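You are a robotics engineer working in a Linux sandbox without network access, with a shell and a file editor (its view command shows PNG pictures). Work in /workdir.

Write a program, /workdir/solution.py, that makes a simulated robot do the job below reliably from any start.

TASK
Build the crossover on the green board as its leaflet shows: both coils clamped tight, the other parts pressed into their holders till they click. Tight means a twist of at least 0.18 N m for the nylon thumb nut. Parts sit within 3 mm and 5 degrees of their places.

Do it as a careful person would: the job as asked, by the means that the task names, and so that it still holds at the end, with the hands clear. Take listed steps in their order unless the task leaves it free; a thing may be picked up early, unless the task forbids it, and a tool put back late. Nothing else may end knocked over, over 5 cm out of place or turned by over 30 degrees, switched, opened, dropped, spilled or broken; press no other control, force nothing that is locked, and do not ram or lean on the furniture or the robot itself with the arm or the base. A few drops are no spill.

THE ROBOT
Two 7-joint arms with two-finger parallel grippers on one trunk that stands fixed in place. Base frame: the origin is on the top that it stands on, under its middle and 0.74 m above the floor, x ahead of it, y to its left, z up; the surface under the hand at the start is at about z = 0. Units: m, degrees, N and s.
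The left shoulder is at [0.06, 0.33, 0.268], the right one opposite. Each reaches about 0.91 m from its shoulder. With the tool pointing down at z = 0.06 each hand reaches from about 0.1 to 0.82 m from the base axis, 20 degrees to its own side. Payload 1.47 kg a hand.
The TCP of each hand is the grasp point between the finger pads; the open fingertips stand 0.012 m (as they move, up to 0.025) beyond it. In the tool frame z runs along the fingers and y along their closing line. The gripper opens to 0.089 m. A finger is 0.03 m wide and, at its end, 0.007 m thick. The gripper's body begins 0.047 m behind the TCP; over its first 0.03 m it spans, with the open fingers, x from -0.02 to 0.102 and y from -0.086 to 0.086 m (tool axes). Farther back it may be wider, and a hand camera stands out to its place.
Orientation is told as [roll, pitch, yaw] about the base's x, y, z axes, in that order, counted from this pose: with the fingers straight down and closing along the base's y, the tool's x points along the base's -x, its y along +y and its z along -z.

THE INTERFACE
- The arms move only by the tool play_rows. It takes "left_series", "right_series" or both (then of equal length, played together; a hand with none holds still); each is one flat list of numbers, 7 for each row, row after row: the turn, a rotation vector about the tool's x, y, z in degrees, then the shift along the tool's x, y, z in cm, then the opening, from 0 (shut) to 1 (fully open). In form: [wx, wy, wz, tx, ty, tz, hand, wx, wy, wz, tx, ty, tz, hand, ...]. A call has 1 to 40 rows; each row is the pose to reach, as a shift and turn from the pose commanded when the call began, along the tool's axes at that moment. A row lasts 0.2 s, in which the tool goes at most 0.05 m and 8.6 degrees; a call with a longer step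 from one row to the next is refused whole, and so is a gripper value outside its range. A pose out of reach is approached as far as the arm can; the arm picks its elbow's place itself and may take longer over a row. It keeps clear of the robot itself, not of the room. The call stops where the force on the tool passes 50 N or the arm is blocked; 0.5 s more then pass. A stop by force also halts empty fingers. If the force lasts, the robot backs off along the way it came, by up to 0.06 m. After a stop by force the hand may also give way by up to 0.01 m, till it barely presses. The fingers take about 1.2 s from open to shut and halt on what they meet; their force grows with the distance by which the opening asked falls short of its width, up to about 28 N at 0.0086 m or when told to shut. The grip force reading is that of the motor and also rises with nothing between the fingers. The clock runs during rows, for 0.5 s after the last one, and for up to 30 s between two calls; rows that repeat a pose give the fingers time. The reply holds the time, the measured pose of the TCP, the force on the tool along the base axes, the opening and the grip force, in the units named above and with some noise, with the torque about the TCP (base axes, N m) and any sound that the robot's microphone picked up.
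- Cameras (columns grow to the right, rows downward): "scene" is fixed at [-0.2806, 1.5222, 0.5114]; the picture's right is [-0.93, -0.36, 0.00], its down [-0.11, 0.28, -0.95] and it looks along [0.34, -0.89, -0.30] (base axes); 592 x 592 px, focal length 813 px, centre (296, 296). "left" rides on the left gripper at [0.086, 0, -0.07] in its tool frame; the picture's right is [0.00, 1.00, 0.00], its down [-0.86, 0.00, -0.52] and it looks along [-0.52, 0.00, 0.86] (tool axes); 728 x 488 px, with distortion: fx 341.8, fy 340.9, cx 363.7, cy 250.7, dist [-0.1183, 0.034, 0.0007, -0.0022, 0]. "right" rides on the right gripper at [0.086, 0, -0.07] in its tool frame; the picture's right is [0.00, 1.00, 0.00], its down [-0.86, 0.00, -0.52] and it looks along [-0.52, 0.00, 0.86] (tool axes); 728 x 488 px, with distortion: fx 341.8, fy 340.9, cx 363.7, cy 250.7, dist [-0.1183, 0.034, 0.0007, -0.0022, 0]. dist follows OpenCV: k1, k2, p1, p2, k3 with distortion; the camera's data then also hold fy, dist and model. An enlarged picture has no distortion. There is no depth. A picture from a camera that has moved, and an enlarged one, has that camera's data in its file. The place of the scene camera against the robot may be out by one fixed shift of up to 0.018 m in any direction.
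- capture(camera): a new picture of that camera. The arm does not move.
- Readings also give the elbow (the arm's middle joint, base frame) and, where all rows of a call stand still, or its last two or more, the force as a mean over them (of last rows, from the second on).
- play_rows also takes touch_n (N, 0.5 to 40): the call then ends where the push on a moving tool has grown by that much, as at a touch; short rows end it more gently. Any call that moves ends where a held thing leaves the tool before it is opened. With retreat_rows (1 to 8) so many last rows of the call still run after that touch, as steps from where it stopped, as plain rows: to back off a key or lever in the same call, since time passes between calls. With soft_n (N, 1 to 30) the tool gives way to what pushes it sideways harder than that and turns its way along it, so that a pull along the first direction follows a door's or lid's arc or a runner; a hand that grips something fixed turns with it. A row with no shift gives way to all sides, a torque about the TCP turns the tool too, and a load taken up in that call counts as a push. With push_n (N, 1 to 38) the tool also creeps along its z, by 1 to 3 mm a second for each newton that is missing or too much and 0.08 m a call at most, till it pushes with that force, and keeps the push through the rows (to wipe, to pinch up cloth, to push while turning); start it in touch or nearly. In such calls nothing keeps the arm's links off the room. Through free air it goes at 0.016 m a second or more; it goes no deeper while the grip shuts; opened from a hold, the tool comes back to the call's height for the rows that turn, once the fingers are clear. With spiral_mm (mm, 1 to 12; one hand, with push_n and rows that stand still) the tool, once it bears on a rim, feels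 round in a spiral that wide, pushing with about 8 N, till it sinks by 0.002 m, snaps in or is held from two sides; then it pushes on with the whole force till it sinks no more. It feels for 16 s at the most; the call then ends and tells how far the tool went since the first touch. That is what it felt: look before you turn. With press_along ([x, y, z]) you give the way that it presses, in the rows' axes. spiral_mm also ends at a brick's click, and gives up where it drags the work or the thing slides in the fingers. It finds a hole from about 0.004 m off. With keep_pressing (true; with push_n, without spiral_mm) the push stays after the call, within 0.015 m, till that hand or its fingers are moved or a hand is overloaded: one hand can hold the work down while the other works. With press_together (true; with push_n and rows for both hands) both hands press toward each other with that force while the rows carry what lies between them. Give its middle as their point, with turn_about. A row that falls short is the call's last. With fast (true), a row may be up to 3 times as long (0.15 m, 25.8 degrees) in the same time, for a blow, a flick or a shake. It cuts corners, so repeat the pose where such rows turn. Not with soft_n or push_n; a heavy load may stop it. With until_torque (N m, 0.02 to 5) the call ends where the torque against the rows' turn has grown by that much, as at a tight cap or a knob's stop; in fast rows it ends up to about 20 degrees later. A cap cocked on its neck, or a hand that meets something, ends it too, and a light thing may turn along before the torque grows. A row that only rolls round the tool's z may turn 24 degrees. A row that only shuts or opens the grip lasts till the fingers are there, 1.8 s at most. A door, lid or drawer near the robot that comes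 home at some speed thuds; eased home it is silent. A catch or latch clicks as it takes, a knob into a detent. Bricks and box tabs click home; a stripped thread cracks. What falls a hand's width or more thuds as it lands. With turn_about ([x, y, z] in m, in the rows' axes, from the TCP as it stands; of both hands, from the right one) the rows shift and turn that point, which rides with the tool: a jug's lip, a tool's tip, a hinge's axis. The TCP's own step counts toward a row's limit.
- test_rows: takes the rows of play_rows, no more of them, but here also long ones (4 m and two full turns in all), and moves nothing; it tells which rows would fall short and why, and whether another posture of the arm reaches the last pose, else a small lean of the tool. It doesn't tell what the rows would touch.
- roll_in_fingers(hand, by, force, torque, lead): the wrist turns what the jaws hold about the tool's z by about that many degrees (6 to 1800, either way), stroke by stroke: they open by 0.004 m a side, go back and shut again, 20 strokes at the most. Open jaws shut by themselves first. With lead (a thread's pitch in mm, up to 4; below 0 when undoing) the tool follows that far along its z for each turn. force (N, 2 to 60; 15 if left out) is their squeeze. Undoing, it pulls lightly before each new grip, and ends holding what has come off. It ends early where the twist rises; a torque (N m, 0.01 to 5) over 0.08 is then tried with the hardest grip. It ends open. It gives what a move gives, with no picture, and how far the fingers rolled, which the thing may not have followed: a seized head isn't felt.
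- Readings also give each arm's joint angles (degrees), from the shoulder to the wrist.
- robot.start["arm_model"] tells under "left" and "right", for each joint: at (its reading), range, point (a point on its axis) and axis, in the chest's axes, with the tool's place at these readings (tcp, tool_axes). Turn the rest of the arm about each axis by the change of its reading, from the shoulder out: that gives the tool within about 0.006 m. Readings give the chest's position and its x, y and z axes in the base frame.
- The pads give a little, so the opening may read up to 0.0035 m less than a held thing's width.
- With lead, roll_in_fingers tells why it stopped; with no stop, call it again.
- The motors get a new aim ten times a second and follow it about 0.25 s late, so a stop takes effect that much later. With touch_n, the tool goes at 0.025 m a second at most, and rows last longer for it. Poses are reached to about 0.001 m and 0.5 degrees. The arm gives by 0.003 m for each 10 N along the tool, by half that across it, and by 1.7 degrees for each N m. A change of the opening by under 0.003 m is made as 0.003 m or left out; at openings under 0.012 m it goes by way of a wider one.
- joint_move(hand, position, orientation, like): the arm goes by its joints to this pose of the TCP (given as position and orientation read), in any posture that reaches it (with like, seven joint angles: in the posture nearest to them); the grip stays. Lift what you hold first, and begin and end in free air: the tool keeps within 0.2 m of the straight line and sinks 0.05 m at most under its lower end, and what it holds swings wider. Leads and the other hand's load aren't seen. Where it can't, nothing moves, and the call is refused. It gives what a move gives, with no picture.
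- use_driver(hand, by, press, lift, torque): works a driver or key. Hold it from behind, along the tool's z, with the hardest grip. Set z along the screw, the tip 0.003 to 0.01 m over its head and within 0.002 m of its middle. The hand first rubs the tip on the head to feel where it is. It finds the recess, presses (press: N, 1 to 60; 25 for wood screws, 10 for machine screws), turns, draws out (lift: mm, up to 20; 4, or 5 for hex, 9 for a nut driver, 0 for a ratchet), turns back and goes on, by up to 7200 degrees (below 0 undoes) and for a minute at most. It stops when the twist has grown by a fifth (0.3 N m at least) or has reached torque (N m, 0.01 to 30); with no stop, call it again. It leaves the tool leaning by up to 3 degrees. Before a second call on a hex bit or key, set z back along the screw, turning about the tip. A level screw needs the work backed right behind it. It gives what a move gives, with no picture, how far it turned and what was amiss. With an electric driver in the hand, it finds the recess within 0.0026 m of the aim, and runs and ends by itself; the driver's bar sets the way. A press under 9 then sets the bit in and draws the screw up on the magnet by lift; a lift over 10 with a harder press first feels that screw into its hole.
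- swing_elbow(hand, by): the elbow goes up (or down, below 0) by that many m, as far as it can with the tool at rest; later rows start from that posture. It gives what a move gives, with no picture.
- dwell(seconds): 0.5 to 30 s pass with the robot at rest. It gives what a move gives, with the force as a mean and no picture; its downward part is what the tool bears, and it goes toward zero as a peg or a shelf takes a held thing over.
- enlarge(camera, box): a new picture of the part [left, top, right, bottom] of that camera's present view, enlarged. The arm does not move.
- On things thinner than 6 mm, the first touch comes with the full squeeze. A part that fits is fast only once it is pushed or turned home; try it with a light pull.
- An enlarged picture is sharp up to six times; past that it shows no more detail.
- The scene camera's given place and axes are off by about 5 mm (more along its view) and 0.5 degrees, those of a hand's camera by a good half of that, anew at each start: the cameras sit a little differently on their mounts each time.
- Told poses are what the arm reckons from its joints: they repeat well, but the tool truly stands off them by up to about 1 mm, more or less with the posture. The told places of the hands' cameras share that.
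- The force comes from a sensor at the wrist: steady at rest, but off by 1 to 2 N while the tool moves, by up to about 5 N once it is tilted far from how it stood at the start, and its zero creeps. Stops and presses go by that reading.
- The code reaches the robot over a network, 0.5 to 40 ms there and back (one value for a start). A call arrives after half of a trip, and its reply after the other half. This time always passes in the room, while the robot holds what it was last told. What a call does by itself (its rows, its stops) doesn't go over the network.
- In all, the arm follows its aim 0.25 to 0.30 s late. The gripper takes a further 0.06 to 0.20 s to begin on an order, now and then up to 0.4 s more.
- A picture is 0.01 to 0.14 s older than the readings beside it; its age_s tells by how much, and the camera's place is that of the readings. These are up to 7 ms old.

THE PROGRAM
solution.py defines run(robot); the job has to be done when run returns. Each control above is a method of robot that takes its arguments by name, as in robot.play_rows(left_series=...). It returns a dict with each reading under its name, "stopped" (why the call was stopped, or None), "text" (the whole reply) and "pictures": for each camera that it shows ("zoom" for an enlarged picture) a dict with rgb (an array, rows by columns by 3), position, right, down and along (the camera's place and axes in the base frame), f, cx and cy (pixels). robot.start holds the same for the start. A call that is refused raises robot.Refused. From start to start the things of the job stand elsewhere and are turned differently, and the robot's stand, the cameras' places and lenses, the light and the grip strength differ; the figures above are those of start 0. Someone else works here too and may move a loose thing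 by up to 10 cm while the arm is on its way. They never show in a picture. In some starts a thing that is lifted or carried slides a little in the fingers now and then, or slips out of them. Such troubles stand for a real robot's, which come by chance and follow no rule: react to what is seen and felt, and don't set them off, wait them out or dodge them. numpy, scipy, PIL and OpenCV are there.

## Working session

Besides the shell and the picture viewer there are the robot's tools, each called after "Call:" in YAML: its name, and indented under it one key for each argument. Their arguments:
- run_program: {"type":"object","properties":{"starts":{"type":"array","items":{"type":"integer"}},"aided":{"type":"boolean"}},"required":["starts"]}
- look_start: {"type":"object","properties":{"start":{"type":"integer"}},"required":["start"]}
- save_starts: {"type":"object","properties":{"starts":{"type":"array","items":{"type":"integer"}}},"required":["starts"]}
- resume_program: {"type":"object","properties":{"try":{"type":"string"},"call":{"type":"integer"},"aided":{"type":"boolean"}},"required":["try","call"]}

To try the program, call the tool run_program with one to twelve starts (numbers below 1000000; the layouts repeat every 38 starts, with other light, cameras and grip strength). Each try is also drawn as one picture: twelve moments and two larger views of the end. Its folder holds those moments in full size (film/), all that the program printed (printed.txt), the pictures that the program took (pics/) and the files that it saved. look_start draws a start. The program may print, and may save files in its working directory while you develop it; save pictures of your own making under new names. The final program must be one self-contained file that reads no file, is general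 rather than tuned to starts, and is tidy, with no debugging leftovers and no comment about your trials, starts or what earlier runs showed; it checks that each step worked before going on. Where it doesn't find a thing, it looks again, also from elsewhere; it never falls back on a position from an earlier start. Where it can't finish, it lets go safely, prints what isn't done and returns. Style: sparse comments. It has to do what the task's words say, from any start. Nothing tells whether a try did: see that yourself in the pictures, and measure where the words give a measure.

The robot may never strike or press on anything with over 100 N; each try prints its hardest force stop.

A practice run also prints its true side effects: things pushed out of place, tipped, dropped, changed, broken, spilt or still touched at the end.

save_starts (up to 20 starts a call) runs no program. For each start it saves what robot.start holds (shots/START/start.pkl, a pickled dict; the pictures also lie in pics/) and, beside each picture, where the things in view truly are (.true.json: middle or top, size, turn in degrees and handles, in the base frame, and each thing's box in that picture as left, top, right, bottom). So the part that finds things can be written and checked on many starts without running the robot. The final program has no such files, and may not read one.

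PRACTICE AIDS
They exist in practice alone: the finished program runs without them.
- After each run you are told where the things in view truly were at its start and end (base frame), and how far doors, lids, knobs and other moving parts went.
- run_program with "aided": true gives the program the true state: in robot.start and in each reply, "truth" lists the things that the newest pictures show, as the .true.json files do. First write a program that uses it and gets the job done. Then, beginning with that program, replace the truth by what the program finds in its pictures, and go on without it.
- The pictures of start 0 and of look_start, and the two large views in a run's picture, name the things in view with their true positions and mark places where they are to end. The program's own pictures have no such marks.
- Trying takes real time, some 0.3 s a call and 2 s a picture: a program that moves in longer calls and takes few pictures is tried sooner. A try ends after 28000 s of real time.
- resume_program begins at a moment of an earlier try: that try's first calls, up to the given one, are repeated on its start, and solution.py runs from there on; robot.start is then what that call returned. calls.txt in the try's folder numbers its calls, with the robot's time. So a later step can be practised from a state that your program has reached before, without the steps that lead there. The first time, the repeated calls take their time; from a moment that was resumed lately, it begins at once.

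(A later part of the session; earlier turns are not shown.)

```bash
cd /workdir && cat src/a_head.py src/b_arm.py src/d_motion.py
```

```text
"""Builds the loudspeaker crossover in the order of its leaflet.

Coils and nuts are put on with one hand. The other parts lie on their backs, so one hand
picks each up and holds it upright for the other, which presses it into its holder.
"""
from collections import namedtuple
from dataclasses import dataclass
from functools import cached_property
from itertools import product

import cv2
import numpy as np
from scipy.ndimage import distance_transform_edt, map_coordinates
from scipy.sparse.csgraph import dijkstra

X, Y, Z = np.eye(3)
MM = 0.001
OPEN = 0.089

# A part's axes: x along its length, y out of its labelled face, z up as it stands on the board.
Kind = namedtuple('Kind', 'name shape size colour')
LARGE_COIL = Kind('large coil', 'disc', (0.058, 0.058, 0.028), 'coil')
SMALL_COIL = Kind('small coil', 'disc', (0.044, 0.044, 0.020), 'coil')
NUT = Kind('thumb nut', 'disc', (0.026, 0.026, 0.016), 'white')
WHITE_RESISTOR = Kind('white resistor', 'box', (0.060, 0.014, 0.019), 'white')
GREEN_RESISTOR = Kind('green resistor', 'box', (0.046, 0.012, 0.018), 'green')
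PLUG = Kind('plug', 'box', (0.026, 0.014, 0.022), 'orange')
RED_FILM = Kind('red capacitor', 'box', (0.042, 0.022, 0.032), 'red')
YELLOW_FILM = Kind('yellow capacitor', 'box', (0.032, 0.016, 0.026), 'yellow')
BLUE_CAN = Kind('blue capacitor', 'can', (0.030, 0.030, 0.046), 'blue')
BLACK_CAN = Kind('black capacitor', 'can', (0.022, 0.022, 0.036), 'black')

# Places on the board, from the middle of its top; x runs toward the row of the coils.
Step = namedtuple('Step', 'kind label place')
STEPS = [
    Step(LARGE_COIL, 'L1', (0.035, 0.080, 0)),
    Step(SMALL_COIL, 'L2', (0.042, -0.088, 0)),
    Step(NUT, 'L1', (0.035, 0.080, LARGE_COIL.size[2])),
    Step(NUT, 'L2', (0.042, -0.088, SMALL_COIL.size[2])),
    Step(WHITE_RESISTOR, 'R1', (-0.008, -0.008, 0)),
    Step(GREEN_RESISTOR, 'R2', (-0.052, -0.008, 0)),
    Step(PLUG, 'IN', (-0.064, 0.088, 0)),
    Step(PLUG, 'OUT', (-0.056, -0.088, 0)),
    Step(RED_FILM, 'C3', (-0.026, 0.078, 0)),
    Step(YELLOW_FILM, 'C4', (-0.012, -0.086, 0)),
    Step(BLUE_CAN, 'C1', (0.046, 0.012, 0)),
    Step(BLACK_CAN, 'C2', (0.046, -0.036, 0)),
]
BOARD_TOP = 0.021
BOARD_HALF = (0.079, 0.124)
STUD_OVER_COIL = 0.009
RIM_HEIGHT = {'box': 0.006, 'can': 0.008}
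RIM_WIDTH = {'box': 0.0035, 'can': 0.00405}
NUT_TORQUE = 0.25
NUT_LEAST_TURN = 1700  # the thread takes six turns
LEAFLET_SIZE = (0.42, 0.297)
LEAFLET_LEAN = 26.5
SURVEY_FLOOR = 0.28
MOVES_PER_STEP = 24


class Trouble(Exception):
    """A step went wrong and may be tried again."""


class NoWay(Trouble):
    """An arm cannot get where it was sent."""


class Stuck(Exception):
    """The job cannot go on."""


@dataclass(eq=False)
class Thing:
    kind: Kind
    pose: np.ndarray
    seated: bool = False
    lost: bool = False
    surety: float = 0  # how strongly its marks have told which way round it is


# ---------------------------------------------------------------- geometry

def pose(rotation, position):
    matrix = np.eye(4)
    matrix[:3, :3], matrix[:3, 3] = rotation, position
    return matrix


def shift(vector):
    return pose(np.eye(3), vector)


def turn(degrees):
    return pose(cv2.Rodrigues(np.radians(np.asarray(degrees, float)))[0], 0)


def frame(x, z, position):
    return pose(np.column_stack([x, np.cross(z, x), z]), position)


def heading(degrees):
    return turn(degrees * Z)[:3, 0]


def downward(position, yaw):
    return frame(-heading(yaw), -Z, position)


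def unit(vectors):
    return vectors / np.maximum(np.linalg.norm(vectors, axis=-1, keepdims=True), 1e-12)


def onto(direction, other):
    return turn(unit(np.cross(direction, other)) * np.degrees(np.arccos(np.clip(direction @ other, -1, 1))))


def placed(matrix, points):
    return np.asarray(points) @ matrix[:3, :3].T + matrix[:3, 3]


def rotation_of(matrix):
    return np.degrees(cv2.Rodrigues(np.ascontiguousarray(matrix[:3, :3]))[0].ravel())


def from_angles(position, angles):
    roll, pitch, yaw = angles
    return shift(position) @ turn(yaw * Z) @ turn(pitch * Y) @ turn(roll * X) @ downward(0, 0)


def to_angles(tool):
    rest = tool @ downward(0, 0)
    yaw = np.degrees(np.arctan2(rest[1, 0], rest[0, 0]))
    rest = turn(-yaw * Z) @ rest
    roll, pitch = np.degrees(np.arctan2([-rest[1, 2], -rest[2, 0]], [rest[1, 1], rest[0, 0]]))
    return [float(roll), float(pitch), float(yaw)]


inverse = np.linalg.inv
Solid = namedtuple('Solid', 'pose half round')


def block(matrix, size, rounded=False):
    half = np.array(size) / 2
    return Solid(matrix, half, half[0] * rounded)


def solid_of(kind, matrix):
    return block(matrix, kind.size, kind.shape != 'box')


def distances(points, solids):
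    """Distance of each point from each solid, zero inside."""
    frames = inverse([solid.pose for solid in solids]).astype(np.float32)
    radius = np.float32([solid.round for solid in solids])
    core = np.float32([solid.half - (solid.round, solid.round, 0) for solid in solids])
    flat = np.float32(points).reshape(-1, 3)
    x, y, z = (np.maximum(np.abs(flat @ frames[:, i, :3].T + frames[:, i, 3]) - core[:, i], 0) ** 2 for i in range(3))
    return np.sqrt(np.maximum(np.sqrt(x + y) - radius, 0) ** 2 + z).reshape(*np.shape(points)[:-1], len(solids))


def ball_gaps(middles, radii, others, other_radii):
    """Least gap between two sets of balls, for each row of the first."""
    squares = (middles ** 2).sum(2)[..., None] + (others ** 2).sum(2)[:, None] - 2 * middles @ others.transpose(0, 2, 1)
    return ((np.sqrt(np.abs(squares)) - other_radii).min(2) - radii).min(1)


def reach_along(kind, matrix, direction):
    """How far a part extends from its middle in a direction."""
    local = np.abs(direction @ matrix[:3, :3]) * kind.size / 2
    return local.sum() if kind.shape == 'box' else np.hypot(*local[:2]) + local[2]


def grip_width(kind, hold):
    return 2 * reach_along(kind, np.eye(4), hold[:3, 1])


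# ---------------------------------------------------------------- the robot

FINGER_HALF = 0.015
CAMERA_MOUNT = pose(np.column_stack([Y, unit(np.array([-0.857, 0, -0.515])), unit(np.array([-0.515, 0, 0.857]))]),
                    (0.086, 0, -0.07))
TRUNK = [
    block(shift((0, 0, 0.025)), (0.102, 0.102, 0.05), True),
    block(shift((0, 0, 0.07)), (0.08, 0.08, 0.04), True),
    block(shift((-0.024, 0, 0.098)), (0.205, 0.068, 0.036)),
    block(shift((-0.01, 0, 0.1)) @ turn(-13 * Y) @ shift(0.4 * Z), (0.056, 0.056, 0.8), True),
]


def fingertip(width):
    """How far the fingertips stand beyond the TCP at this opening."""
    return np.sqrt(0.055 ** 2 - (width / 2 - 0.0085) ** 2) - 0.0295


def hand_balls(width):
    """Balls (x, y, z, radius) in the tool's frame that cover the hand."""
    tip, side = fingertip(width), width / 2
    half = [(x, side + 0.0035, tip - back, 0.0035)
            for x in (-0.0115, -0.004, 0.004, 0.0115) for back in (0.0035, 0.011)]
    half += [(x, side + 0.007, tip - back, 0.008) for x in (-0.008, 0.008) for back in (0.024, 0.037)]
    half += [(0, side + 0.013, tip - 0.05, 0.015), (0, side + 0.021, -0.048, 0.019), (0, side + 0.021, -0.068, 0.021),
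             (0, 0.025, -0.095, 0.04), (0, 0.012, -0.13, 0.044), (0.086, 0.011, -0.068, 0.022)]
    middle = [(0.075, 0, -0.1, 0.02), (0.055, 0, -0.13, 0.02), (0, 0, -0.17, 0.045), (0, 0, -0.22, 0.047),
              (0, 0, -0.26, 0.05)]
    return np.vstack([half, np.multiply(half, (1, -1, 1, 1)), middle])


class Arm:
    LINK_RADII = np.array([0.06, 0.06, 0.06, 0.058, 0.056, 0.056, 0.054, 0.056, 0.056, 0.052, 0.04, 0.046, 0.052])
    UPPER_ARM, WRIST = 5, 10
    SEEDS = np.radians([(0, 0, swivel, 120, *wrist, 0) for swivel in (0, 25, -25, 55, -55)
                        for wrist in ((0, 55), (160 * np.sign(-swivel or 1), -35))])

    def __init__(self, name, start):
        model, chest = start['arm_model'][name], np.array(start['chest position'])
        self.name = name
        self.axes = unit(np.array(model['axis']))
        self.points = np.array(model['point']) + chest
        self.at = np.radians(model['at'])
        self.low, self.high = np.radians(model['range']).T
        u, _, v = np.linalg.svd(np.transpose(model['tool_axes']))
        self.tool_at = pose(u @ v, np.array(model['tcp']) + chest)
        self.cross = np.cross(np.eye(3), self.axes[:, None])
        self.base = self.points[0] * (1, 1, 0)
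        self.side = np.sign(self.base[1])
        self.pedestal = [block(shift(self.base + 0.006 * Z), (0.128, 0.128, 0.012), True),
                         block(shift(self.base + 0.12 * Z), (0.135, 0.135, 0.24), True),
                         block(shift(self.base + (-0.065, 0, 0.03)), (0.06, 0.07, 0.06))]
        self.mount = CAMERA_MOUNT
        self.load = self.hold = None
        self.read(start)
        self.aim, self.opening = self.tool, min(self.width, OPEN)
        self.rest_pose = downward((0.24, 0.54 * self.side, 0.4), 170 * self.side)
        self.rest = self.postures(self.rest_pose[None])[0][0]

    def read(self, reply):
        self.tool = from_angles(reply[self.name + '_position'], reply[self.name + '_orientation'])
        self.joints = np.radians(reply[self.name + '_joint angles'])
        self.width = reply[self.name + '_grip_width']
        self.force = np.array(reply[self.name + '_contact_force'])

    def forward(self, joints):
        angles = (joints - self.at)[..., None, None]
        turns = np.eye(3) + np.sin(angles) * self.cross + (1 - np.cos(angles)) * (self.cross @ self.cross)
        chain = np.tile(np.eye(4), (len(joints), 1, 1))
        axes, points = np.empty((2, len(joints), 7, 3))
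        for i in range(7):
            axes[:, i] = chain[:, :3, :3] @ self.axes[i]
            points[:, i] = chain[:, :3, :3] @ self.points[i] + chain[:, :3, 3]
            chain[:, :3, :3] = chain[:, :3, :3] @ turns[:, i]
            chain[:, :3, 3] = points[:, i] - chain[:, :3, :3] @ self.points[i]
        return chain @ self.tool_at, axes, points

    @staticmethod
    def least_motion(columns, error):
        error = error * 0.1 / np.maximum(np.linalg.norm(error, axis=1, keepdims=True), 0.1)
        normal = columns.transpose(0, 2, 1) @ columns + 2e-4 * np.eye(6)
        return (columns @ np.linalg.solve(normal, error[..., None]))[..., 0]

    def follow(self, goals, joints, rounds=6):
        """Postures that rows lead to from these, and whether they reach the goals."""
        for _ in range(rounds):
            tools, axes, points = self.forward(joints)
            twist = np.cross(tools[:, :3, :3], goals[:, :3, :3], axis=1).sum(2)
            error = np.hstack([goals[:, :3, 3] - tools[:, :3, 3], 0.1 * twist])
            columns = np.dstack([np.cross(axes, tools[:, None, :3, 3] - points), 0.2 * axes])
            joints = joints + self.least_motion(columns, error)
        return joints, (np.linalg.norm(error, axis=1) < MM) & self.in_range(joints)

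    def in_range(self, joints):
        return ((joints > self.low + 0.04) & (joints < self.high - 0.04)).all(-1)

    @staticmethod
    def awkwardness(joints):
        """Grows with a swivelled elbow, a rolled forearm, a stretched arm and a wrist near its singularity."""
        return (0.6 * np.abs(joints[:, 2]) + 0.4 * np.abs(joints[:, 4]) + 2 * np.maximum(0.9 - joints[:, 3], 0)
                + 4 * np.maximum(0.35 - np.abs(np.sin(joints[:, 5])), 0))

    def postures(self, goals):
        """All postures found for the goals, and the goal that each belongs to."""
        lines, line_of = np.unique(goals[:, :3, 2:].round(5) + 0.0, axis=0, return_inverse=True)
        seeds = len(self.SEEDS)
        lines, joints = np.repeat(lines, seeds, 0), np.tile(self.SEEDS, (len(lines), 1))
        wrist = lines[..., 1] - 0.25 * lines[..., 0] - self.base
        joints[:, 0] = np.arctan2(wrist[:, 1], wrist[:, 0]) * self.axes[0, 2] - joints[:, 2]
        for _ in range(20):
            tools, axes, points = self.forward(joints)
            pointing = tools[:, None, :3, 2]
            error = np.hstack([lines[..., 1] - tools[:, :3, 3], 0.2 * (lines[..., 0] - pointing[:, 0])])
            columns = np.dstack([np.cross(axes, tools[:, None, :3, 3] - points), 0.2 * np.cross(axes, pointing)])
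            columns[:, 2] = 0
            joints = joints + self.least_motion(columns, error)
        index = np.repeat(np.arange(len(goals)), seeds)
        rows = line_of.ravel()[index] * seeds + np.tile(np.arange(seeds), len(goals))
        have, want, joints = tools[rows, :3, 0], goals[index, :3, 0], joints[rows]
        joints[:, 6] += np.arctan2((np.cross(have, want) * axes[rows, 6]).sum(1), (have * want).sum(1))
        joints = (joints + np.pi) % (2 * np.pi) - np.pi
        found = (np.linalg.norm(error[rows], axis=1) < 0.5 * MM) & self.in_range(joints)
        return joints[found], index[found]

    def balls(self, joints, width):
        """Middles and radii of balls that cover the links (first) and the hand."""
        tools, axes, points = self.forward(joints)
        shoulder, elbow, wrist = points[:, 1], points[:, 3], points[:, 5]
        bend = wrist + axes[:, 4] * ((elbow - wrist) * axes[:, 4]).sum(1, keepdims=True) * 0.72
        upper, fore, outer = points[:, 2] - shoulder, wrist - bend, self.side * axes
        links = [shoulder, shoulder - 0.075 * outer[:, 1], shoulder + 0.27 * upper - 0.055 * outer[:, 1],
                 shoulder + 0.5 * upper - 0.01 * outer[:, 1], shoulder + 0.75 * upper, elbow, elbow + 0.07 * outer[:, 3],
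                 (elbow + bend) / 2 + 0.05 * outer[:, 3], bend, bend + 0.33 * fore,
                 bend + 0.68 * fore + 0.055 * outer[:, 5], wrist + 0.055 * outer[:, 5], wrist]
        hand = hand_balls(width)
        if self.load:
            hand = np.vstack([hand, [*inverse(self.hold)[:3, 3], np.linalg.norm(self.load.kind.size) / 2]])
        middles = hand[:, :3] @ tools[:, :3, :3].transpose(0, 2, 1) + tools[:, None, :3, 3]
        return np.hstack([np.stack(links, 1), middles]), np.r_[self.LINK_RADII, hand[:, 3]]


# ---------------------------------------------------------------- moving without collisions

Way = namedtuple('Way', 'cost arm joints hover goal')
HOVER = 0.085
LEAST_GAP = 0.0015
TRANSIT_GAPS = (0.02, 0.02, 0.014, 0.009)
JOINT_SWEEP = (0.7, 0.7, 0.4, 0.5, 0.3, 0.3, 0.12)


def board_solids(board):
    studs = [block(board @ shift(place), (0.006, 0.006, 2 * (kind.size[2] + STUD_OVER_COIL)), True)
             for kind, _, place in STEPS if kind in (LARGE_COIL, SMALL_COIL)]
    return [block(board @ shift(-BOARD_TOP / 2 * Z), (0.201, 0.291, BOARD_TOP))] + rims(board) + studs


def leaflet_solids(foot):
    """The leaflet, its stand, the table under it and the wall behind it."""
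    return [block(foot @ turn(LEAFLET_LEAN * Y) @ shift((0.003, 0, 0.149)), (0.016, 0.43, 0.31)),
            block(foot @ shift((0.14, 0, 0.08)), (0.12, 0.42, 0.16)),
            block(foot @ shift(0.1 * X), (0.2, 0.42, 0)),
            block(shift(foot[:3, 3] + (0.42, 0, 0.5)), (0.4, 3, 1))]


class Mover:
    def __init__(self, robot):
        self.robot = robot
        self.arms = [Arm(name, robot.start) for name in ('left', 'right')]
        self.things, self.scenery, self.barred = [], [], []
        self.board = self.clutter = None
        self.floor, self.clicked = SURVEY_FLOOR, False
        self.random = np.random.default_rng(0)

    def other(self, arm):
        return self.arms[arm is self.arms[0]]

    def solids(self, skip=None):
        solids = TRUNK + self.arms[0].pedestal + self.arms[1].pedestal + self.scenery + self.part_solids(skip)
        return solids + (board_solids(self.board) if self.board is not None else [])

    def part_solids(self, skip=None):
        away = [skip] + [arm.load for arm in self.arms]
        return [solid_of(thing.kind, thing.pose) for thing in self.things if thing not in away and not thing.lost]

    def room(self, points, skip=None):
        """Distance of each point from the nearest thing."""
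        lowest = points[..., 2].min(initial=1) - 0.09
        solids = [solid for solid in self.solids(skip) if solid.pose[2, 3] + np.linalg.norm(solid.half) > lowest]
        room = distances(points, solids).min(-1)
        return np.minimum(room, self.clutter.gaps(points)) if self.clutter else room

    def gaps(self, arm, joints, width, skip=None, neighbour=None):
        """Least distance of the arm from anything around it, and from the table."""
        middles, radii = arm.balls(joints, width)
        upper, wrist, other = arm.UPPER_ARM, arm.WRIST, self.other(arm)
        others, other_radii = neighbour or other.balls(other.rest[None], OPEN)
        big, others_big = radii > 0.004, other_radii > 0.004
        other_radii = other_radii + np.where(other_radii > 0.044, 0.03, 0.01)
        gaps = [(self.room(middles[:, upper:], skip) - radii[upper:]).min(1),
                ball_gaps(middles[:, wrist:], radii[wrist:], middles[:, :upper], radii[:upper] + 0.016),
                ball_gaps(middles[:, big], radii[big], others[:, others_big], other_radii[others_big])]
        return np.min(gaps, 0), (middles[..., 2] - radii)[:, wrist:].min(1) - self.floor

    def hand_gaps(self, goals, width, skip):
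        hand = hand_balls(width)
        middles = hand[:, :3] @ goals[:, :3, :3].transpose(0, 2, 1) + goals[:, None, :3, 3]
        return (self.room(middles, skip) - hand[:, 3]).min(1)

    def ways(self, arm, goals, width, back=HOVER, skip=None, neighbour=None, straight=False, least=LEAST_GAP):
        """For each goal, the best way to come to it from a hover pose; None where there is none."""
        goals, ways = np.array(goals), [None] * len(goals)
        away = unit((0 if straight else Z) - goals[:, :3, 2]) * back
        allowed = self.hand_gaps(goals, width, skip) > LEAST_GAP
        for barred in [goal for owner, goal in self.barred if owner is arm]:
            allowed &= np.abs((goals - barred) * (1, 1, 1, 50)).max((1, 2)) > 0.1
        if not allowed.any():
            return ways
        joints, index = arm.postures(goals[allowed])
        index, cost = np.flatnonzero(allowed)[index], arm.awkwardness(joints)
        load, arm.load = arm.load, None
        for part in (0, 0.15, 0.4, 0.65, 1) if back else (1,):
            if not len(index):
                break
            stops = goals[index]
            stops[:, :3, 3] += away[index] * part
            joints, reached = arm.follow(stops, joints, 4 if part else 1)
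            gap, height = self.gaps(arm, joints, width, skip or load, neighbour)
            cost += 20 * np.maximum(0.012 - gap, 0)
            keep = reached & (gap > least) & (height > 0.5 * MM)
            for k in np.flatnonzero(keep & (part > 0.5)):
                i, total = index[k], cost[k] + 0.15 * np.abs(joints[k] - arm.joints).max() + 3 * (1 - part)
                if not ways[i] or total < ways[i].cost:
                    ways[i] = Way(total, arm, joints[k], stops[k], goals[i])
            joints, index, cost = joints[keep], index[keep], cost[keep]
        arm.load = load
        return ways

    def best_way(self, *arguments, **options):
        return min(filter(None, self.ways(*arguments, **options)), key=lambda way: way.cost, default=None)

    def passable(self, arm, start, end, neighbour, margin):
        sweep = (np.abs(end - start) * JOINT_SWEEP).max()
        parts = np.linspace(0, 1, int(sweep / margin) + 3)
        gap = np.minimum(*self.gaps(arm, start + parts[:, None] * (end - start), arm.width, neighbour=neighbour))
        near_ends = np.minimum(gap[0] + 5 * margin * sweep * parts, gap[-1] + 5 * margin * sweep * (1 - parts)) - 3 * MM
        return (gap >= np.minimum(near_ends, margin)).all()

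    def waypoints(self, arm, start, end, neighbour, margin):
        """Clear postures over both ends and between them."""
        ends = np.repeat([start, end], 16, 0)
        lifted = arm.forward(ends)[0]
        lifted[:, :3, 3] += self.random.uniform((-0.06, -0.06, 0.02), (0.06, 0.06, 0.18), (len(ends), 3))
        along, raised, astray = self.random.random((3, 240, 1))
        vias = start + np.clip(1.6 * along - 0.3, 0, 1) * (end - start)
        vias[:, 1:6] += raised * (arm.rest - vias)[:, 1:6] * np.sin(np.pi * along)
        vias = np.vstack([arm.rest, arm.follow(lifted, ends)[0], vias + self.random.normal(0, 0.5, vias.shape) * astray])
        gap = np.minimum(*self.gaps(arm, vias, arm.width, None, neighbour))
        return vias[arm.in_range(vias) & (gap > 1.3 * margin) & (np.abs(np.sin(vias[:, 5])) > 0.2)][:110]

    def route(self, arm, end, margin, direct):
        """Postures that lead to the given one along clear, straight lines of the joints."""
        other = self.other(arm)
        neighbour = other.balls(other.joints[None], other.width)
        if direct and self.passable(arm, arm.joints, end, neighbour, margin):
            return [end]
        nodes = np.vstack([arm.joints, end, self.waypoints(arm, arm.joints, end, neighbour, margin)])
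        lengths = np.linalg.norm((nodes - nodes[:, None]) * JOINT_SWEEP, axis=2) + 0.25
        lengths[0, 1] = lengths[1, 0] = 0
        clear = set()
        for _ in range(900):
            onward, path = dijkstra(lengths, indices=1, return_predecessors=True)[1], [0]
            if onward[0] < 0:
                break
            while path[-1] != 1:
                path.append(onward[path[-1]])
            for a, b in sorted(set(zip(path, path[1:])) - clear, key=min):
                if not self.passable(arm, nodes[a], nodes[b], neighbour, margin):
                    lengths[a, b] = lengths[b, a] = 0
                    lengths[[a, b]] += 0.03 * (lengths[[a, b]] > 0)
                    break
                clear.add((a, b))
            else:
                return [*nodes[path[1:-1]], end]
        raise NoWay(f'no clear route for the {arm.name} arm')

    def call(self, control, **arguments):
        try:
            reply = getattr(self.robot, control)(**arguments)
        except self.robot.Refused as refusal:
            raise NoWay(f'{control} was refused: {refusal}') from None
        for arm in self.arms:
            arm.read(reply)
        self.clicked |= 'snap' in reply['text']
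        return reply

    def check_load(self, arm):
        if arm.load and arm.width < min(arm.load.kind.size) / 2:
            self.lose(arm, arm.load)

    @staticmethod
    def lose(arm, thing):
        arm.load, thing.pose, thing.lost, thing.surety = None, arm.tool @ inverse(arm.hold), True, 0
        raise Trouble(f'the {thing.kind.name} slipped out of the {arm.name} hand')

    def travel(self, arm, joints, goal):
        for attempt, margin in enumerate(TRANSIT_GAPS):
            try:
                for via in self.route(arm, joints, margin, direct=not attempt):
                    self.swing(arm, via, goal if via is joints else None)
                return
            except NoWay:
                if attempt == len(TRANSIT_GAPS) - 1:
                    raise

    def swing(self, arm, joints, goal=None):
        """One line of the joints, taken in halves where it strays far or the robot will not take it whole."""
        tools = arm.forward(np.linspace(arm.joints, joints, 20))[0]
        tool, places = tools[-1] if goal is None else goal, tools[:, :3, 3]
        line = np.linspace(places[0], places[-1], 20)
        try:
            if np.linalg.norm(places - line, axis=1).max() > 0.17 or places[:, 2].min() < line[:, 2].min() - 0.04:
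                raise NoWay('the hand would stray from its line')
            reply = self.call('joint_move', hand=arm.name, position=tool[:3, 3].tolist(),
                              orientation=to_angles(tool), like=np.degrees(joints).tolist())
        except NoWay:
            whole = np.abs(joints - arm.joints).max()
            if whole < 0.35:
                raise
            self.swing(arm, (arm.joints + joints) / 2)
            if np.abs(joints - arm.joints).max() > 0.8 * whole:
                raise
            return self.swing(arm, joints, goal)
        arm.aim = arm.tool if reply['stopped'] else tool
        if reply['stopped']:
            self.grip(arm, arm.opening)
            raise Trouble(f'the {arm.name} arm was stopped: {reply["stopped"]}')
        self.check_load(arm)

    def park(self, arm):
        if np.abs(arm.joints - arm.rest).max() > 0.15:
            self.travel(arm, arm.rest, arm.rest_pose)

    def hover(self, way):
        if not self.other(way.arm).load:
            self.park(self.other(way.arm))
        try:
            self.travel(way.arm, way.joints, way.hover)
        except NoWay:
            self.barred.append((way.arm, way.goal))
            raise

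    def rows(self, arm, goal, step, pause=0):
        change = inverse(arm.aim) @ goal
        spin, way = rotation_of(change), change[:3, 3]
        count = int(np.clip(np.ceil(max(np.linalg.norm(way) / step, np.linalg.norm(spin) / 8)), 1, 40 - pause))
        parts = np.minimum(np.arange(1, count + pause + 1) / count, 1)
        return {arm.name + '_series': [float(value) for part in parts
                                       for value in (*spin * part, *way * 100 * part, arm.opening / OPEN)]}

    def reaches(self, arm, goal):
        return 'short' not in self.robot.test_rows(**self.rows(arm, goal, 0.02))['text']

    def move(self, arm, goal, step=0.04, pause=0, **feel):
        reply = self.call('play_rows', **self.rows(arm, goal, step, pause), **feel)
        arm.aim = arm.tool if reply['stopped'] or 'push_n' in feel or 'short by' in reply['text'] else goal
        self.check_load(arm)
        return reply

    def press(self, arm, force, pause=5, **feel):
        """Presses down, leaning toward the arm's base against the way in which the arm gives."""
        way = unit(0.2 * unit((arm.base - arm.aim[:3, 3]) * (1, 1, 0)) * ('spiral_mm' not in feel) - Z)
        return self.move(arm, arm.aim, pause=pause, push_n=force, press_along=(way @ arm.aim[:3, :3]).tolist(), **feel)

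    def move_freely(self, arm, goal):
        reply = self.move(arm, goal)
        if reply['stopped'] or np.linalg.norm((arm.tool - goal)[:3, 3]) > 4 * MM:
            if arm.load:
                self.grip(arm, arm.opening)
            raise Trouble(f'the {arm.name} hand fell short: {reply["stopped"]}')

    def grip(self, arm, opening):
        arm.opening = min(opening, OPEN)
        self.move(arm, arm.aim)
```

```bash
cd /workdir && cat src/e_plan.py src/g_build.py
```

```text
# ---------------------------------------------------------------- choosing grasps

Pick = namedtuple('Pick', 'way hold')
PLAY = 0.014
TABLE_GAP = 0.0015
EXCHANGE_GAP = 0.003
EXCHANGE_PLACES = [(0.28, 0, 0.21), (0.24, 0, 0.25), (0.3, 0, 0.34)]


def seat_pose(board, step):
    return board @ frame(Y, Z, np.add(step.place, step.kind.size[2] / 2 * Z))


def spins(kind):
    """Turns about its own axis that leave a part as it is."""
    return [turn(yaw * Z) for yaw in (range(0, 360, 20) if kind.shape != 'box' else [0])]


def nearest_alike(kind, matrix, other):
    """Of the poses in which a part looks the same, the one that is nearest to another."""
    if kind.shape == 'box':
        return matrix
    axis = matrix[:3, 2] * (np.sign(matrix[:3, 2] @ other[:3, 2]) if kind.shape == 'disc' else 1)
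    if axis @ other[:3, 2] < 0:
        return matrix
    return pose((onto(other[:3, 2], axis) @ other)[:3, :3], matrix[:3, 3])


def top_holds(kind, lean, height=0.0):
    """Holds from above for seating a part, with the fingertips at least this far over its foot."""
    least = {'disc': 0.002 if kind is NUT else 0.005, 'box': 0.009, 'can': 0.016}[kind.shape]
    tips = max(least, height) - kind.size[2] / 2 + FINGER_HALF * np.sin(np.radians(lean))
    return [frame(side * X, -Z, tips * Z) @ turn(angle * Y) @ shift(-fingertip(kind.size[1]) * Z)
            for side in ((1, -1) if kind.shape == 'box' else (1,)) for angle in {lean, -lean}]


def is_long(kind):
    """Whether a finger of one hand fits between the other's fingers on the part's ends."""
    return kind.size[0] > 2 * FINGER_HALF + 0.01


def side_hold(kind, face):
    """Hold on the ends of a lying part that leaves its top free for the other hand."""
    length, depth, height = kind.size
    covered = height / 2 + 0.008 if is_long(kind) else height / 2 + (0.003 if kind.shape == 'can' else -0.002)
    tcp = face * (fingertip(length) + TABLE_GAP - depth / 2) * Y + (covered - height / 2 - FINGER_HALF) * Z
    return frame(-Z, -face * Y, tcp)


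def held_from_above(kind, hold):
    """Whether a part can be seated as it is held, without the fingers meeting the rim."""
    tips = placed(hold, [(side * FINGER_HALF, 0, fingertip(kind.size[1])) for side in (1, -1)])[:, 2] + kind.size[2] / 2
    return (hold[2, 2] < (-0.998 if kind is NUT else -0.96) and abs(hold[1, 1]) > 0.95 and abs(hold[0, 3]) < 0.01
            and tips.min() > RIM_HEIGHT.get(kind.shape, -0.001) + 0.001 and tips.mean() < kind.size[2] - 0.005)


def plain_hold(kind, hold):
    """The same hold on a round part, told so that it closes along y from above and along x from the side."""
    if kind.shape == 'disc' and hold[2, 2] > 0:
        hold = turn(180 * X) @ hold
    if kind.shape == 'box' or abs(hold[2, 1]) > 0.5:
        return hold
    closing = np.degrees(np.arctan2(hold[1, 1], hold[0, 1]))
    wanted = -90 if hold[2, 2] < -0.9 else 180 * round(closing / 180)
    return turn((wanted - closing) * Z) @ hold


def squared(kind, matrix, closing, width):
    """A part's pose once the fingers have shut on it to this width; None if the width does not fit it."""
    if abs(2 * reach_along(kind, matrix, closing) - width - MM) < 3.5 * MM:
        return matrix
    for axis in np.argsort(-np.abs(closing @ matrix[:3, :3]))[:2]:
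        along = matrix[:3, axis] * np.sign(closing @ matrix[:3, axis])
        if abs(kind.size[axis] - width - MM) < 3.5 * MM and along @ closing > 0.5:
            return pose((onto(along, closing) @ matrix)[:3, :3], matrix[:3, 3])
    return None


def settled(kind, matrix, floor):
    """A pose laid flat on the face that is nearest to facing down."""
    up = np.argmax(np.abs(matrix[2, :3]))
    if kind.shape != 'box':
        axis = matrix[:3, 2] * (np.sign(matrix[2, 2]) if kind.shape == 'disc' and up == 2 else 1)
        level = unit(axis * (1, 1, 0))
        flat = frame(X, Z * np.sign(axis[2]), 0) if up == 2 else frame(np.cross(Z, level), level, 0)
    else:
        rising = matrix[:3, up] * np.sign(matrix[2, up])
        flat = onto(rising, Z) @ matrix
    return pose(flat[:3, :3], (*matrix[:2, 3], floor + reach_along(kind, flat, Z)))


def taker_holds(kind, hold, lean):
    """Holds from above that keep clear of the fingers that have the part now."""
    if abs(hold[0, 1]) < 0.95 or hold[2, 0] > -0.9 or kind.shape == 'disc':
        return []
    tip = fingertip(kind.size[0])
    edge = placed(hold, [(-FINGER_HALF, 0, tip), (-FINGER_HALF, 0, tip - kind.size[1] - 0.015)])
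    height = 0 if is_long(kind) else edge[:, 2].max() + kind.size[2] / 2 + EXCHANGE_GAP
    holds = top_holds(kind, lean, height) if height < kind.size[2] - 0.007 else []
    return holds + [turn(180 * Z) @ hold for hold in holds if kind.shape == 'can']


def loose_grasp(thing, yaw, tilt, offset):
    """A tool pose that closes on a part in a level direction, tilted about it and set off to the side."""
    closing = heading(yaw)
    across = np.cross(Z, closing)
    tool = frame(across, -Z, 0) @ turn(tilt * Y)
    lean = np.sign(tilt) or 1
    corner = (-lean * FINGER_HALF, 0, fingertip(2 * reach_along(thing.kind, thing.pose, closing)))
    foot = thing.pose[:3, 3] + (TABLE_GAP - reach_along(thing.kind, thing.pose, Z)) * Z
    return shift(foot + across * (offset - lean * FINGER_HALF * (1 - abs(tilt) / 45)) - placed(tool, corner)) @ tool


def loose_grasps(thing):
    """Grasps that only serve to move a part, the plainest first, each with how poor it is."""
    level = next(axis for axis in thing.pose[:3, :3].T if abs(axis[2]) < 0.6)
    square = np.degrees(np.arctan2(level[1], level[0]))
    stands_round = thing.kind.shape != 'box' and abs(thing.pose[2, 2]) > 0.8
    rated = []
    for yaw, tilt, offset in product(range(0, 360, 10), (0, 15, -15, 30, -28, 45, 62), np.arange(-3, 4) * 0.004):
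        skew = 0 if stands_round else abs((yaw + 45) % 90 - 45)
        if skew <= 10 or not (tilt and offset):
            rated.append((skew / 12 + abs(tilt) / 25 + abs(offset) * 120, loose_grasp(thing, square + yaw, tilt, offset)))
    return sorted(rated, key=lambda pair: pair[0])


def resting_poses(kind, hold):
    """Ways to lay a held part on the table from which it can be taken on to its place."""
    poses = [turn(angle * X) for angle in ((0, 180) if kind.shape == 'disc' else (90, -90, 0))]
    return [rest for rest in poses if abs((rest @ hold)[2, 1]) < 0.3 and (rest @ hold)[2, 2] < -0.35]


class Planner(Mover):
    lean = 0

    def seating(self, arm, hold, step):
        seat = seat_pose(self.board, step)
        goals = [seat @ spin @ hold for spin in spins(step.kind)]
        return self.best_way(arm, goals, step.kind.size[1] + 0.008, straight=True)

    def seaters(self, step):
        """The holds with which each arm can seat the step's part, and how awkward that is."""
        for self.lean in (0, 13):
            ways = [(self.seating(arm, hold, step), hold) for arm in self.arms for hold in top_holds(step.kind, self.lean)]
            seaters = [Pick(way, hold) for way, hold in ways if way]
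            if seaters:
                return seaters
        raise Stuck(f'neither hand reaches {step.label}')

    def onward_picks(self, thing, poses, seaters):
        """For each pose of a part, the best pick that needs no stop on the table afterwards."""
        kind, best = thing.kind, [None] * len(poses)
        upright = poses[0][2, 2] > 0.98
        face = np.sign(poses[0][2, 1])
        if upright:
            options = [(way.arm, way.cost, spin, hold) for way, hold in seaters for spin in spins(kind)]
        elif abs(poses[0][2, 1]) > 0.98 and kind.shape != 'disc':
            options = [(self.other(way.arm), way.cost, np.eye(4), side_hold(kind, face)) for way, _ in seaters]
        else:
            return best
        for arm in self.arms:
            mine = [(i, *option[1:]) for i in range(len(poses)) for option in options if option[0] is arm]
            if not mine:
                continue
            goals = [poses[i] @ spin @ hold for i, _, spin, hold in mine]
            ways = self.ways(arm, goals, kind.size[upright * 1] + PLAY, skip=thing)
            for way, (i, later, _, hold) in zip(ways, mine):
                if way and (best[i] is None or way.cost + later < best[i].way.cost):
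                    best[i] = Pick(way._replace(cost=way.cost + later), hold)
        return best

    def laying(self, arm, thing, hold, seaters):
        """A way to lay a held part on the table so that it can be taken on from there."""
        kind, width = thing.kind, grip_width(thing.kind, hold)
        hand = hand_balls(width)[:16]
        for spot, rest in product(self.free_spots(thing), resting_poses(kind, hold)):
            tool = rest @ hold
            height = max(reach_along(kind, rest, Z), TABLE_GAP - (placed(tool, hand[:, :3])[:, 2] - hand[:, 3]).min())
            turns = [shift(spot) @ turn(yaw * Z) for yaw in range(0, 360, 30)]
            ways = self.ways(arm, [turned @ shift(height * Z) @ tool for turned in turns], width + PLAY, skip=thing)
            lying = shift(reach_along(kind, rest, Z) * Z) @ (np.eye(4) if kind.shape == 'disc' else rest)
            pairs = [(way, turned @ lying) for way, turned in zip(ways, turns) if way]
            if kind.shape == 'disc':
                pairs = sorted(pairs, key=lambda pair: pair[0].cost)[:1]
            if pairs and not seaters:
                return pairs[0][0]
            picks = self.onward_picks(thing, [lies for _, lies in pairs], seaters) if pairs else []
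            rated = [(way.cost + pick.way.cost, way) for (way, _), pick in zip(pairs, picks) if pick]
            if rated:
                return min(rated, key=lambda pair: pair[0])[1]
        return None

    def free_spots(self, thing):
        spots = self.clutter.cells[self.clutter.bare][::3]
        spots = spots[(spots[:, 0] > 0.11) & (np.linalg.norm(spots - self.board[:3, 3], axis=1) < 0.42)]
        room = self.room(spots, thing) - np.linalg.norm(thing.kind.size) / 2
        awkward = sum(np.maximum(np.abs(np.linalg.norm(spots - arm.base, axis=1) - 0.45) - 0.17, 0) for arm in self.arms)
        merit = np.minimum(room, 0.05) - 0.3 * awkward
        chosen = []
        for i in np.argsort(-merit):
            if room[i] > 0.015 and all(np.linalg.norm(spots[i] - spot) > 0.07 for spot in chosen):
                chosen.append(spots[i])
        return chosen[:8]

    def relay_pick(self, thing, seaters):
        """A pick after which the part can be laid down where it is easier to take."""
        picks, tried = [], 0
        for poor, grasp in loose_grasps(thing) + [(np.inf, None)]:
            while picks and picks[0].way.cost < poor + 0.8:
                pick, tried = picks.pop(0), tried + 1
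                if self.laying(pick.way.arm, thing, pick.hold, seaters):
                    return pick
            if grasp is None or tried > 15:
                return None
            hold = plain_hold(thing.kind, inverse(thing.pose) @ grasp)
            if not resting_poses(thing.kind, hold):
                continue
            width = grip_width(thing.kind, hold) + PLAY
            ways = [self.ways(arm, [grasp], width, skip=thing)[0] for arm in self.arms if width < OPEN]
            picks += [Pick(way._replace(cost=way.cost + poor), hold) for way in ways if way]
            picks.sort(key=lambda pick: pick.way.cost)

    def regrasp(self, thing, planned, hold):
        """The planned grasp on the part as it is seen now; None if it lies otherwise than thought."""
        goal = nearest_alike(thing.kind, thing.pose, planned @ inverse(hold)) @ hold
        change = inverse(planned) @ goal
        return goal if np.linalg.norm(change[:3, 3]) < 0.02 and np.linalg.norm(rotation_of(change)) < 20 else None

    def can_descend(self, arm, goal, thing):
        joints, reached = arm.follow(goal[None], arm.joints[None], 10)
        gap, height = self.gaps(arm, joints, arm.opening, thing)
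        return reached[0] and gap[0] > 0 and height[0] > 0 and self.reaches(arm, goal)

    def meetings(self, giver, holds, place, least):
        """Pairs of ways for the giver and the taker to meet at a place with the part upright between them."""
        taker, kind = self.other(giver), giver.load.kind
        parts = [shift(place) @ turn(yaw * Z) for yaw in range(0, 360, 15)]
        parts = [part for part in parts if (part @ giver.hold)[1, 2] * giver.side < -0.6]
        offers = self.ways(giver, [part @ giver.hold for part in parts], giver.width + PLAY, 0.09, straight=True, least=least)
        offers = [(way, part) for way, part in zip(offers, parts) if way]
        for offer, part in sorted(offers, key=lambda pair: pair[0].cost)[:3]:
            joints = giver.follow(offer.goal[None], offer.joints[None])[0]
            middles, radii = giver.balls(joints, giver.width)
            far = np.linalg.norm(middles[0] - place, axis=1) > 0.13
            for hold in holds:
                back = kind.size[2] / 2 - hold[2, 3] + fingertip(kind.size[1]) + 0.03
                take = self.ways(taker, [part @ hold], kind.size[1] + PLAY, back,
                                 neighbour=(middles[:, far], radii[far]), straight=True)[0]
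                if take:
                    yield offer._replace(joints=joints[0], hover=offer.goal), Pick(take, hold)

    def exchange(self, giver, holds):
        places = np.add(EXCHANGE_PLACES, np.clip(0.4 * self.board[1, 3], -0.12, 0.12) * Y)
        for least in (TRANSIT_GAPS[0], LEAST_GAP):
            pairs = [pair for place in places for pair in self.meetings(giver, holds, place, least)]
            if pairs:
                return min(pairs, key=lambda pair: pair[0].cost + pair[1].way.cost + 8 * pair[0].goal[2, 3])
        raise Trouble('the hands find no place to meet')

# ---------------------------------------------------------------- doing the job

class Builder(Watcher):
    def holder(self):
        return next((arm for arm in self.arms if arm.load), None)

    def fit(self, step):
        """Brings a part to its place, one move at a time from however things stand."""
        self.barred, misses = [], 0
        for _ in range(MOVES_PER_STEP):
            try:
                arm, seaters = self.holder(), self.seaters(step)
                if not arm:
                    self.pick(step, seaters)
                    misses = 0
                    continue
                way = self.seating(arm, arm.hold, step) if misses < 2 and held_from_above(step.kind, arm.hold) else None
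                holds = [hold for hold in taker_holds(step.kind, arm.hold, self.lean) if misses < 2
                         and self.seating(self.other(arm), hold, step)]
                if way:
                    return self.seat(way, step)
                if holds:
                    self.hand_over(arm, holds, step)
                else:
                    self.lay_down(arm, seaters)
            except Trouble as trouble:
                print(f'{step.label}: {trouble}')
                misses += 1
        raise Stuck(f'the {step.kind.name} could not be brought to {step.label}')

    def choose(self, step, seaters):
        things = self.candidates(step.kind)
        picks = [(self.onward_picks(thing, [thing.pose], seaters)[0], thing) for thing in things]
        picks = [pair for pair in picks if pair[0]]
        if picks:
            return min(picks, key=lambda pair: pair[0].way.cost)
        for thing in things:
            pick = self.relay_pick(thing, seaters)
            if pick:
                return pick, thing
        for thing in things:
            thing.lost, self.barred = True, []
        raise Trouble(f'no way to take hold of the {step.kind.name}')

    def pick(self, step, seaters):
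        for _ in range(8):
            (way, hold), thing = self.choose(step, seaters)
            arm, width = way.arm, grip_width(step.kind, hold)
            self.hover(way)
            self.grip(arm, width + PLAY)
            self.sight(arm, thing)
            goal = self.regrasp(thing, way.goal, hold)
            if goal is not None:
                if self.can_descend(arm, goal, thing):
                    break
                self.barred.append((arm, goal))
        else:
            raise Trouble(f'the {step.kind.name} is not where it can be taken')
        above = shift((way.hover - way.goal)[:3, 3]) @ goal
        self.move_freely(arm, above)
        self.move(arm, goal, step=0.005, touch_n=5)
        if np.linalg.norm((arm.tool - goal)[:3, 3]) > 3 * MM:
            self.barred.append((arm, goal))
            self.grip(arm, arm.opening + 0.008)
            self.move_freely(arm, above)
            raise Trouble('the hand met something on its way down')
        tool = goal @ shift((inverse(goal) @ arm.tool)[:3, 3] * (1, 0, 1))
        self.grip(arm, 0)
        part = squared(step.kind, goal @ inverse(hold), tool[:3, 1], arm.width)
        if part is None:
            self.grip(arm, max(arm.width, width) + PLAY)
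            self.move_freely(arm, above)
            raise Trouble(f'the fingers did not close on the {step.kind.name}')
        arm.load, arm.hold = thing, plain_hold(step.kind, inverse(part) @ tool)
        self.move_freely(arm, above)

    def lay_down(self, arm, seaters):
        thing = arm.load
        self.inspect(arm)
        way = seaters and self.laying(arm, thing, arm.hold, seaters) or self.laying(arm, thing, arm.hold, None)
        if not way:
            raise Stuck(f'there is no room to lay the {thing.kind.name} down')
        self.hover(way)
        self.move_freely(arm, shift(0.03 * Z) @ way.goal)
        self.move(arm, shift(-0.01 * Z) @ way.goal, step=0.003, touch_n=3)
        self.release(arm, PLAY)
        thing.pose = settled(thing.kind, thing.pose, 0)
        self.move_freely(arm, way.hover)

    def release(self, arm, play):
        thing, arm.load = arm.load, None
        thing.pose = arm.tool @ inverse(arm.hold)
        self.grip(arm, arm.width + play)

    def hand_over(self, giver, holds, step):
        thing, taker = giver.load, self.other(giver)
        offer, (way, hold) = self.exchange(giver, holds)
        self.hover(offer)
        self.grip(taker, thing.kind.size[1] + PLAY)
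        self.hover(way)
        part = self.inspect_offer(giver, taker)
        holds = [fresh for fresh in taker_holds(thing.kind, giver.hold, self.lean) if np.allclose(fresh[:3, :3], hold[:3, :3])]
        if not holds:
            raise Trouble(f'the {thing.kind.name} has slid in the fingers')
        goal = part @ holds[0]
        above = goal @ shift(-np.linalg.norm((way.hover - way.goal)[:3, 3]) * Z)
        self.move_freely(taker, above)
        self.move(taker, goal, step=0.005, touch_n=4)
        hold = holds[0] @ shift((inverse(goal) @ taker.tool)[:3, 3] * (1, 0, 1))
        if hold[2, 3] - holds[0][2, 3] < 3 * MM:
            self.grip(taker, 0)
        self.check_load(giver)
        if abs(taker.width - thing.kind.size[1]) > 4 * MM:
            self.grip(taker, max(taker.width, thing.kind.size[1]) + PLAY)
            self.move_freely(taker, above)
            raise Trouble(f'the {taker.name} hand did not get hold of the {thing.kind.name}')
        self.release(giver, PLAY)
        taker.load, taker.hold = thing, hold
        self.move_freely(giver, giver.aim @ shift(-0.06 * Z))

    def seat(self, way, step):
        arm, thing, kind = way.arm, way.arm.load, step.kind
        self.hover(way)
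        self.inspect(arm, over_board=True)
        if not held_from_above(kind, arm.hold):
            raise Trouble(f'the {kind.name} has slid in the fingers')
        goals = [seat_pose(self.board, step) @ spin @ arm.hold for spin in spins(kind)]
        goal = max(goals, key=lambda goal: goal[:3, 0] @ arm.tool[:3, 0])
        above = shift((way.hover - way.goal)[:3, 3]) @ goal
        entry = RIM_HEIGHT.get(kind.shape, STUD_OVER_COIL + kind.size[2] * (kind is not NUT))
        self.move_freely(arm, shift((entry + 0.012) * Z) @ goal)
        self.clicked = False
        self.move(arm, shift(-3 * MM * Z) @ goal, step=0.002, touch_n=4)
        settle = self.screw_down if kind is NUT else self.slip_on if kind.shape == 'disc' else self.press_in
        try:
            settle(arm, goal, entry)
            if arm.load:
                self.release(arm, 0.008)
            thing.pose, thing.seated = seat_pose(self.board, step), True
        finally:
            self.move(arm, shift(-height_over(arm, above) * Z) @ arm.aim)

    def slip_on(self, arm, goal, entry):
        if height_over(arm, goal) > entry - MM:
            self.press(arm, 9, pause=2, spiral_mm=4)
        if height_over(arm, goal) > 1.5 * MM:
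            self.move(arm, shift(-(height_over(arm, goal) + 3 * MM) * Z) @ arm.aim, step=0.003, touch_n=9)
        if height_over(arm, goal) > 2.5 * MM:
            raise Trouble('the coil does not go over its stud')

    def screw_down(self, arm, goal, entry):
        self.press(arm, 9, pause=2, spiral_mm=3)
        if height_over(arm, goal) > entry - MM:
            raise Trouble('the nut does not find its stud')
        nut, arm.load, turned = arm.load, None, 0
        for _ in range(6):
            reply = self.roll(arm, nut, 1800, torque=NUT_TORQUE)
            turned += reply['fingers rolled']
            if 'torque asked' in reply['text']:
                if turned > NUT_LEAST_TURN:
                    return
                break
        for _ in range(4):
            if 'still held' in self.roll(arm, nut, -1800)['text']:
                arm.load, arm.opening = nut, 0
                raise Trouble('the nut does not run down its thread')
        raise Stuck('the nut neither gets tight nor comes off')

    def roll(self, arm, nut, degrees, **limit):
        reply = self.call('roll_in_fingers', hand=arm.name, by=degrees, lead=float(np.sign(degrees)), **limit)
        arm.aim, arm.opening = arm.tool, arm.width
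        if arm.width < NUT.size[0] - 5 * MM:
            self.grip(arm, NUT.size[0] + PLAY)
            self.lose(arm, nut)
        return reply

    def press_in(self, arm, goal, entry):
        for force in (12, 26, 35):
            if self.clicked:
                break
            if force > 12 and height_over(arm, goal) > entry - 3.5 * MM:
                self.press(arm, force, pause=2, spiral_mm=4)
            else:
                self.press(arm, force)
        if not self.clicked:
            raise Trouble(f'the {arm.load.kind.name} does not click home')

    def wind_up(self):
        try:
            if self.holder():
                self.lay_down(self.holder(), None)
            for arm in self.arms:
                self.park(arm)
        except (Stuck, Trouble) as why:
            print(f'The hands are not put away: {why}')


def height_over(arm, goal):
    return arm.tool[2, 3] - goal[2, 3]


def run(robot):
    builder, left = Builder(robot), list(STEPS)
    try:
        builder.survey()
        while left:
            builder.fit(left[0])
            left.pop(0)
    except (Stuck, Trouble) as why:
        print(f'Stopped: {why}. Not done:', ', '.join(f'{step.kind.name} at {step.label}' for step in left))
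    builder.wind_up()
```

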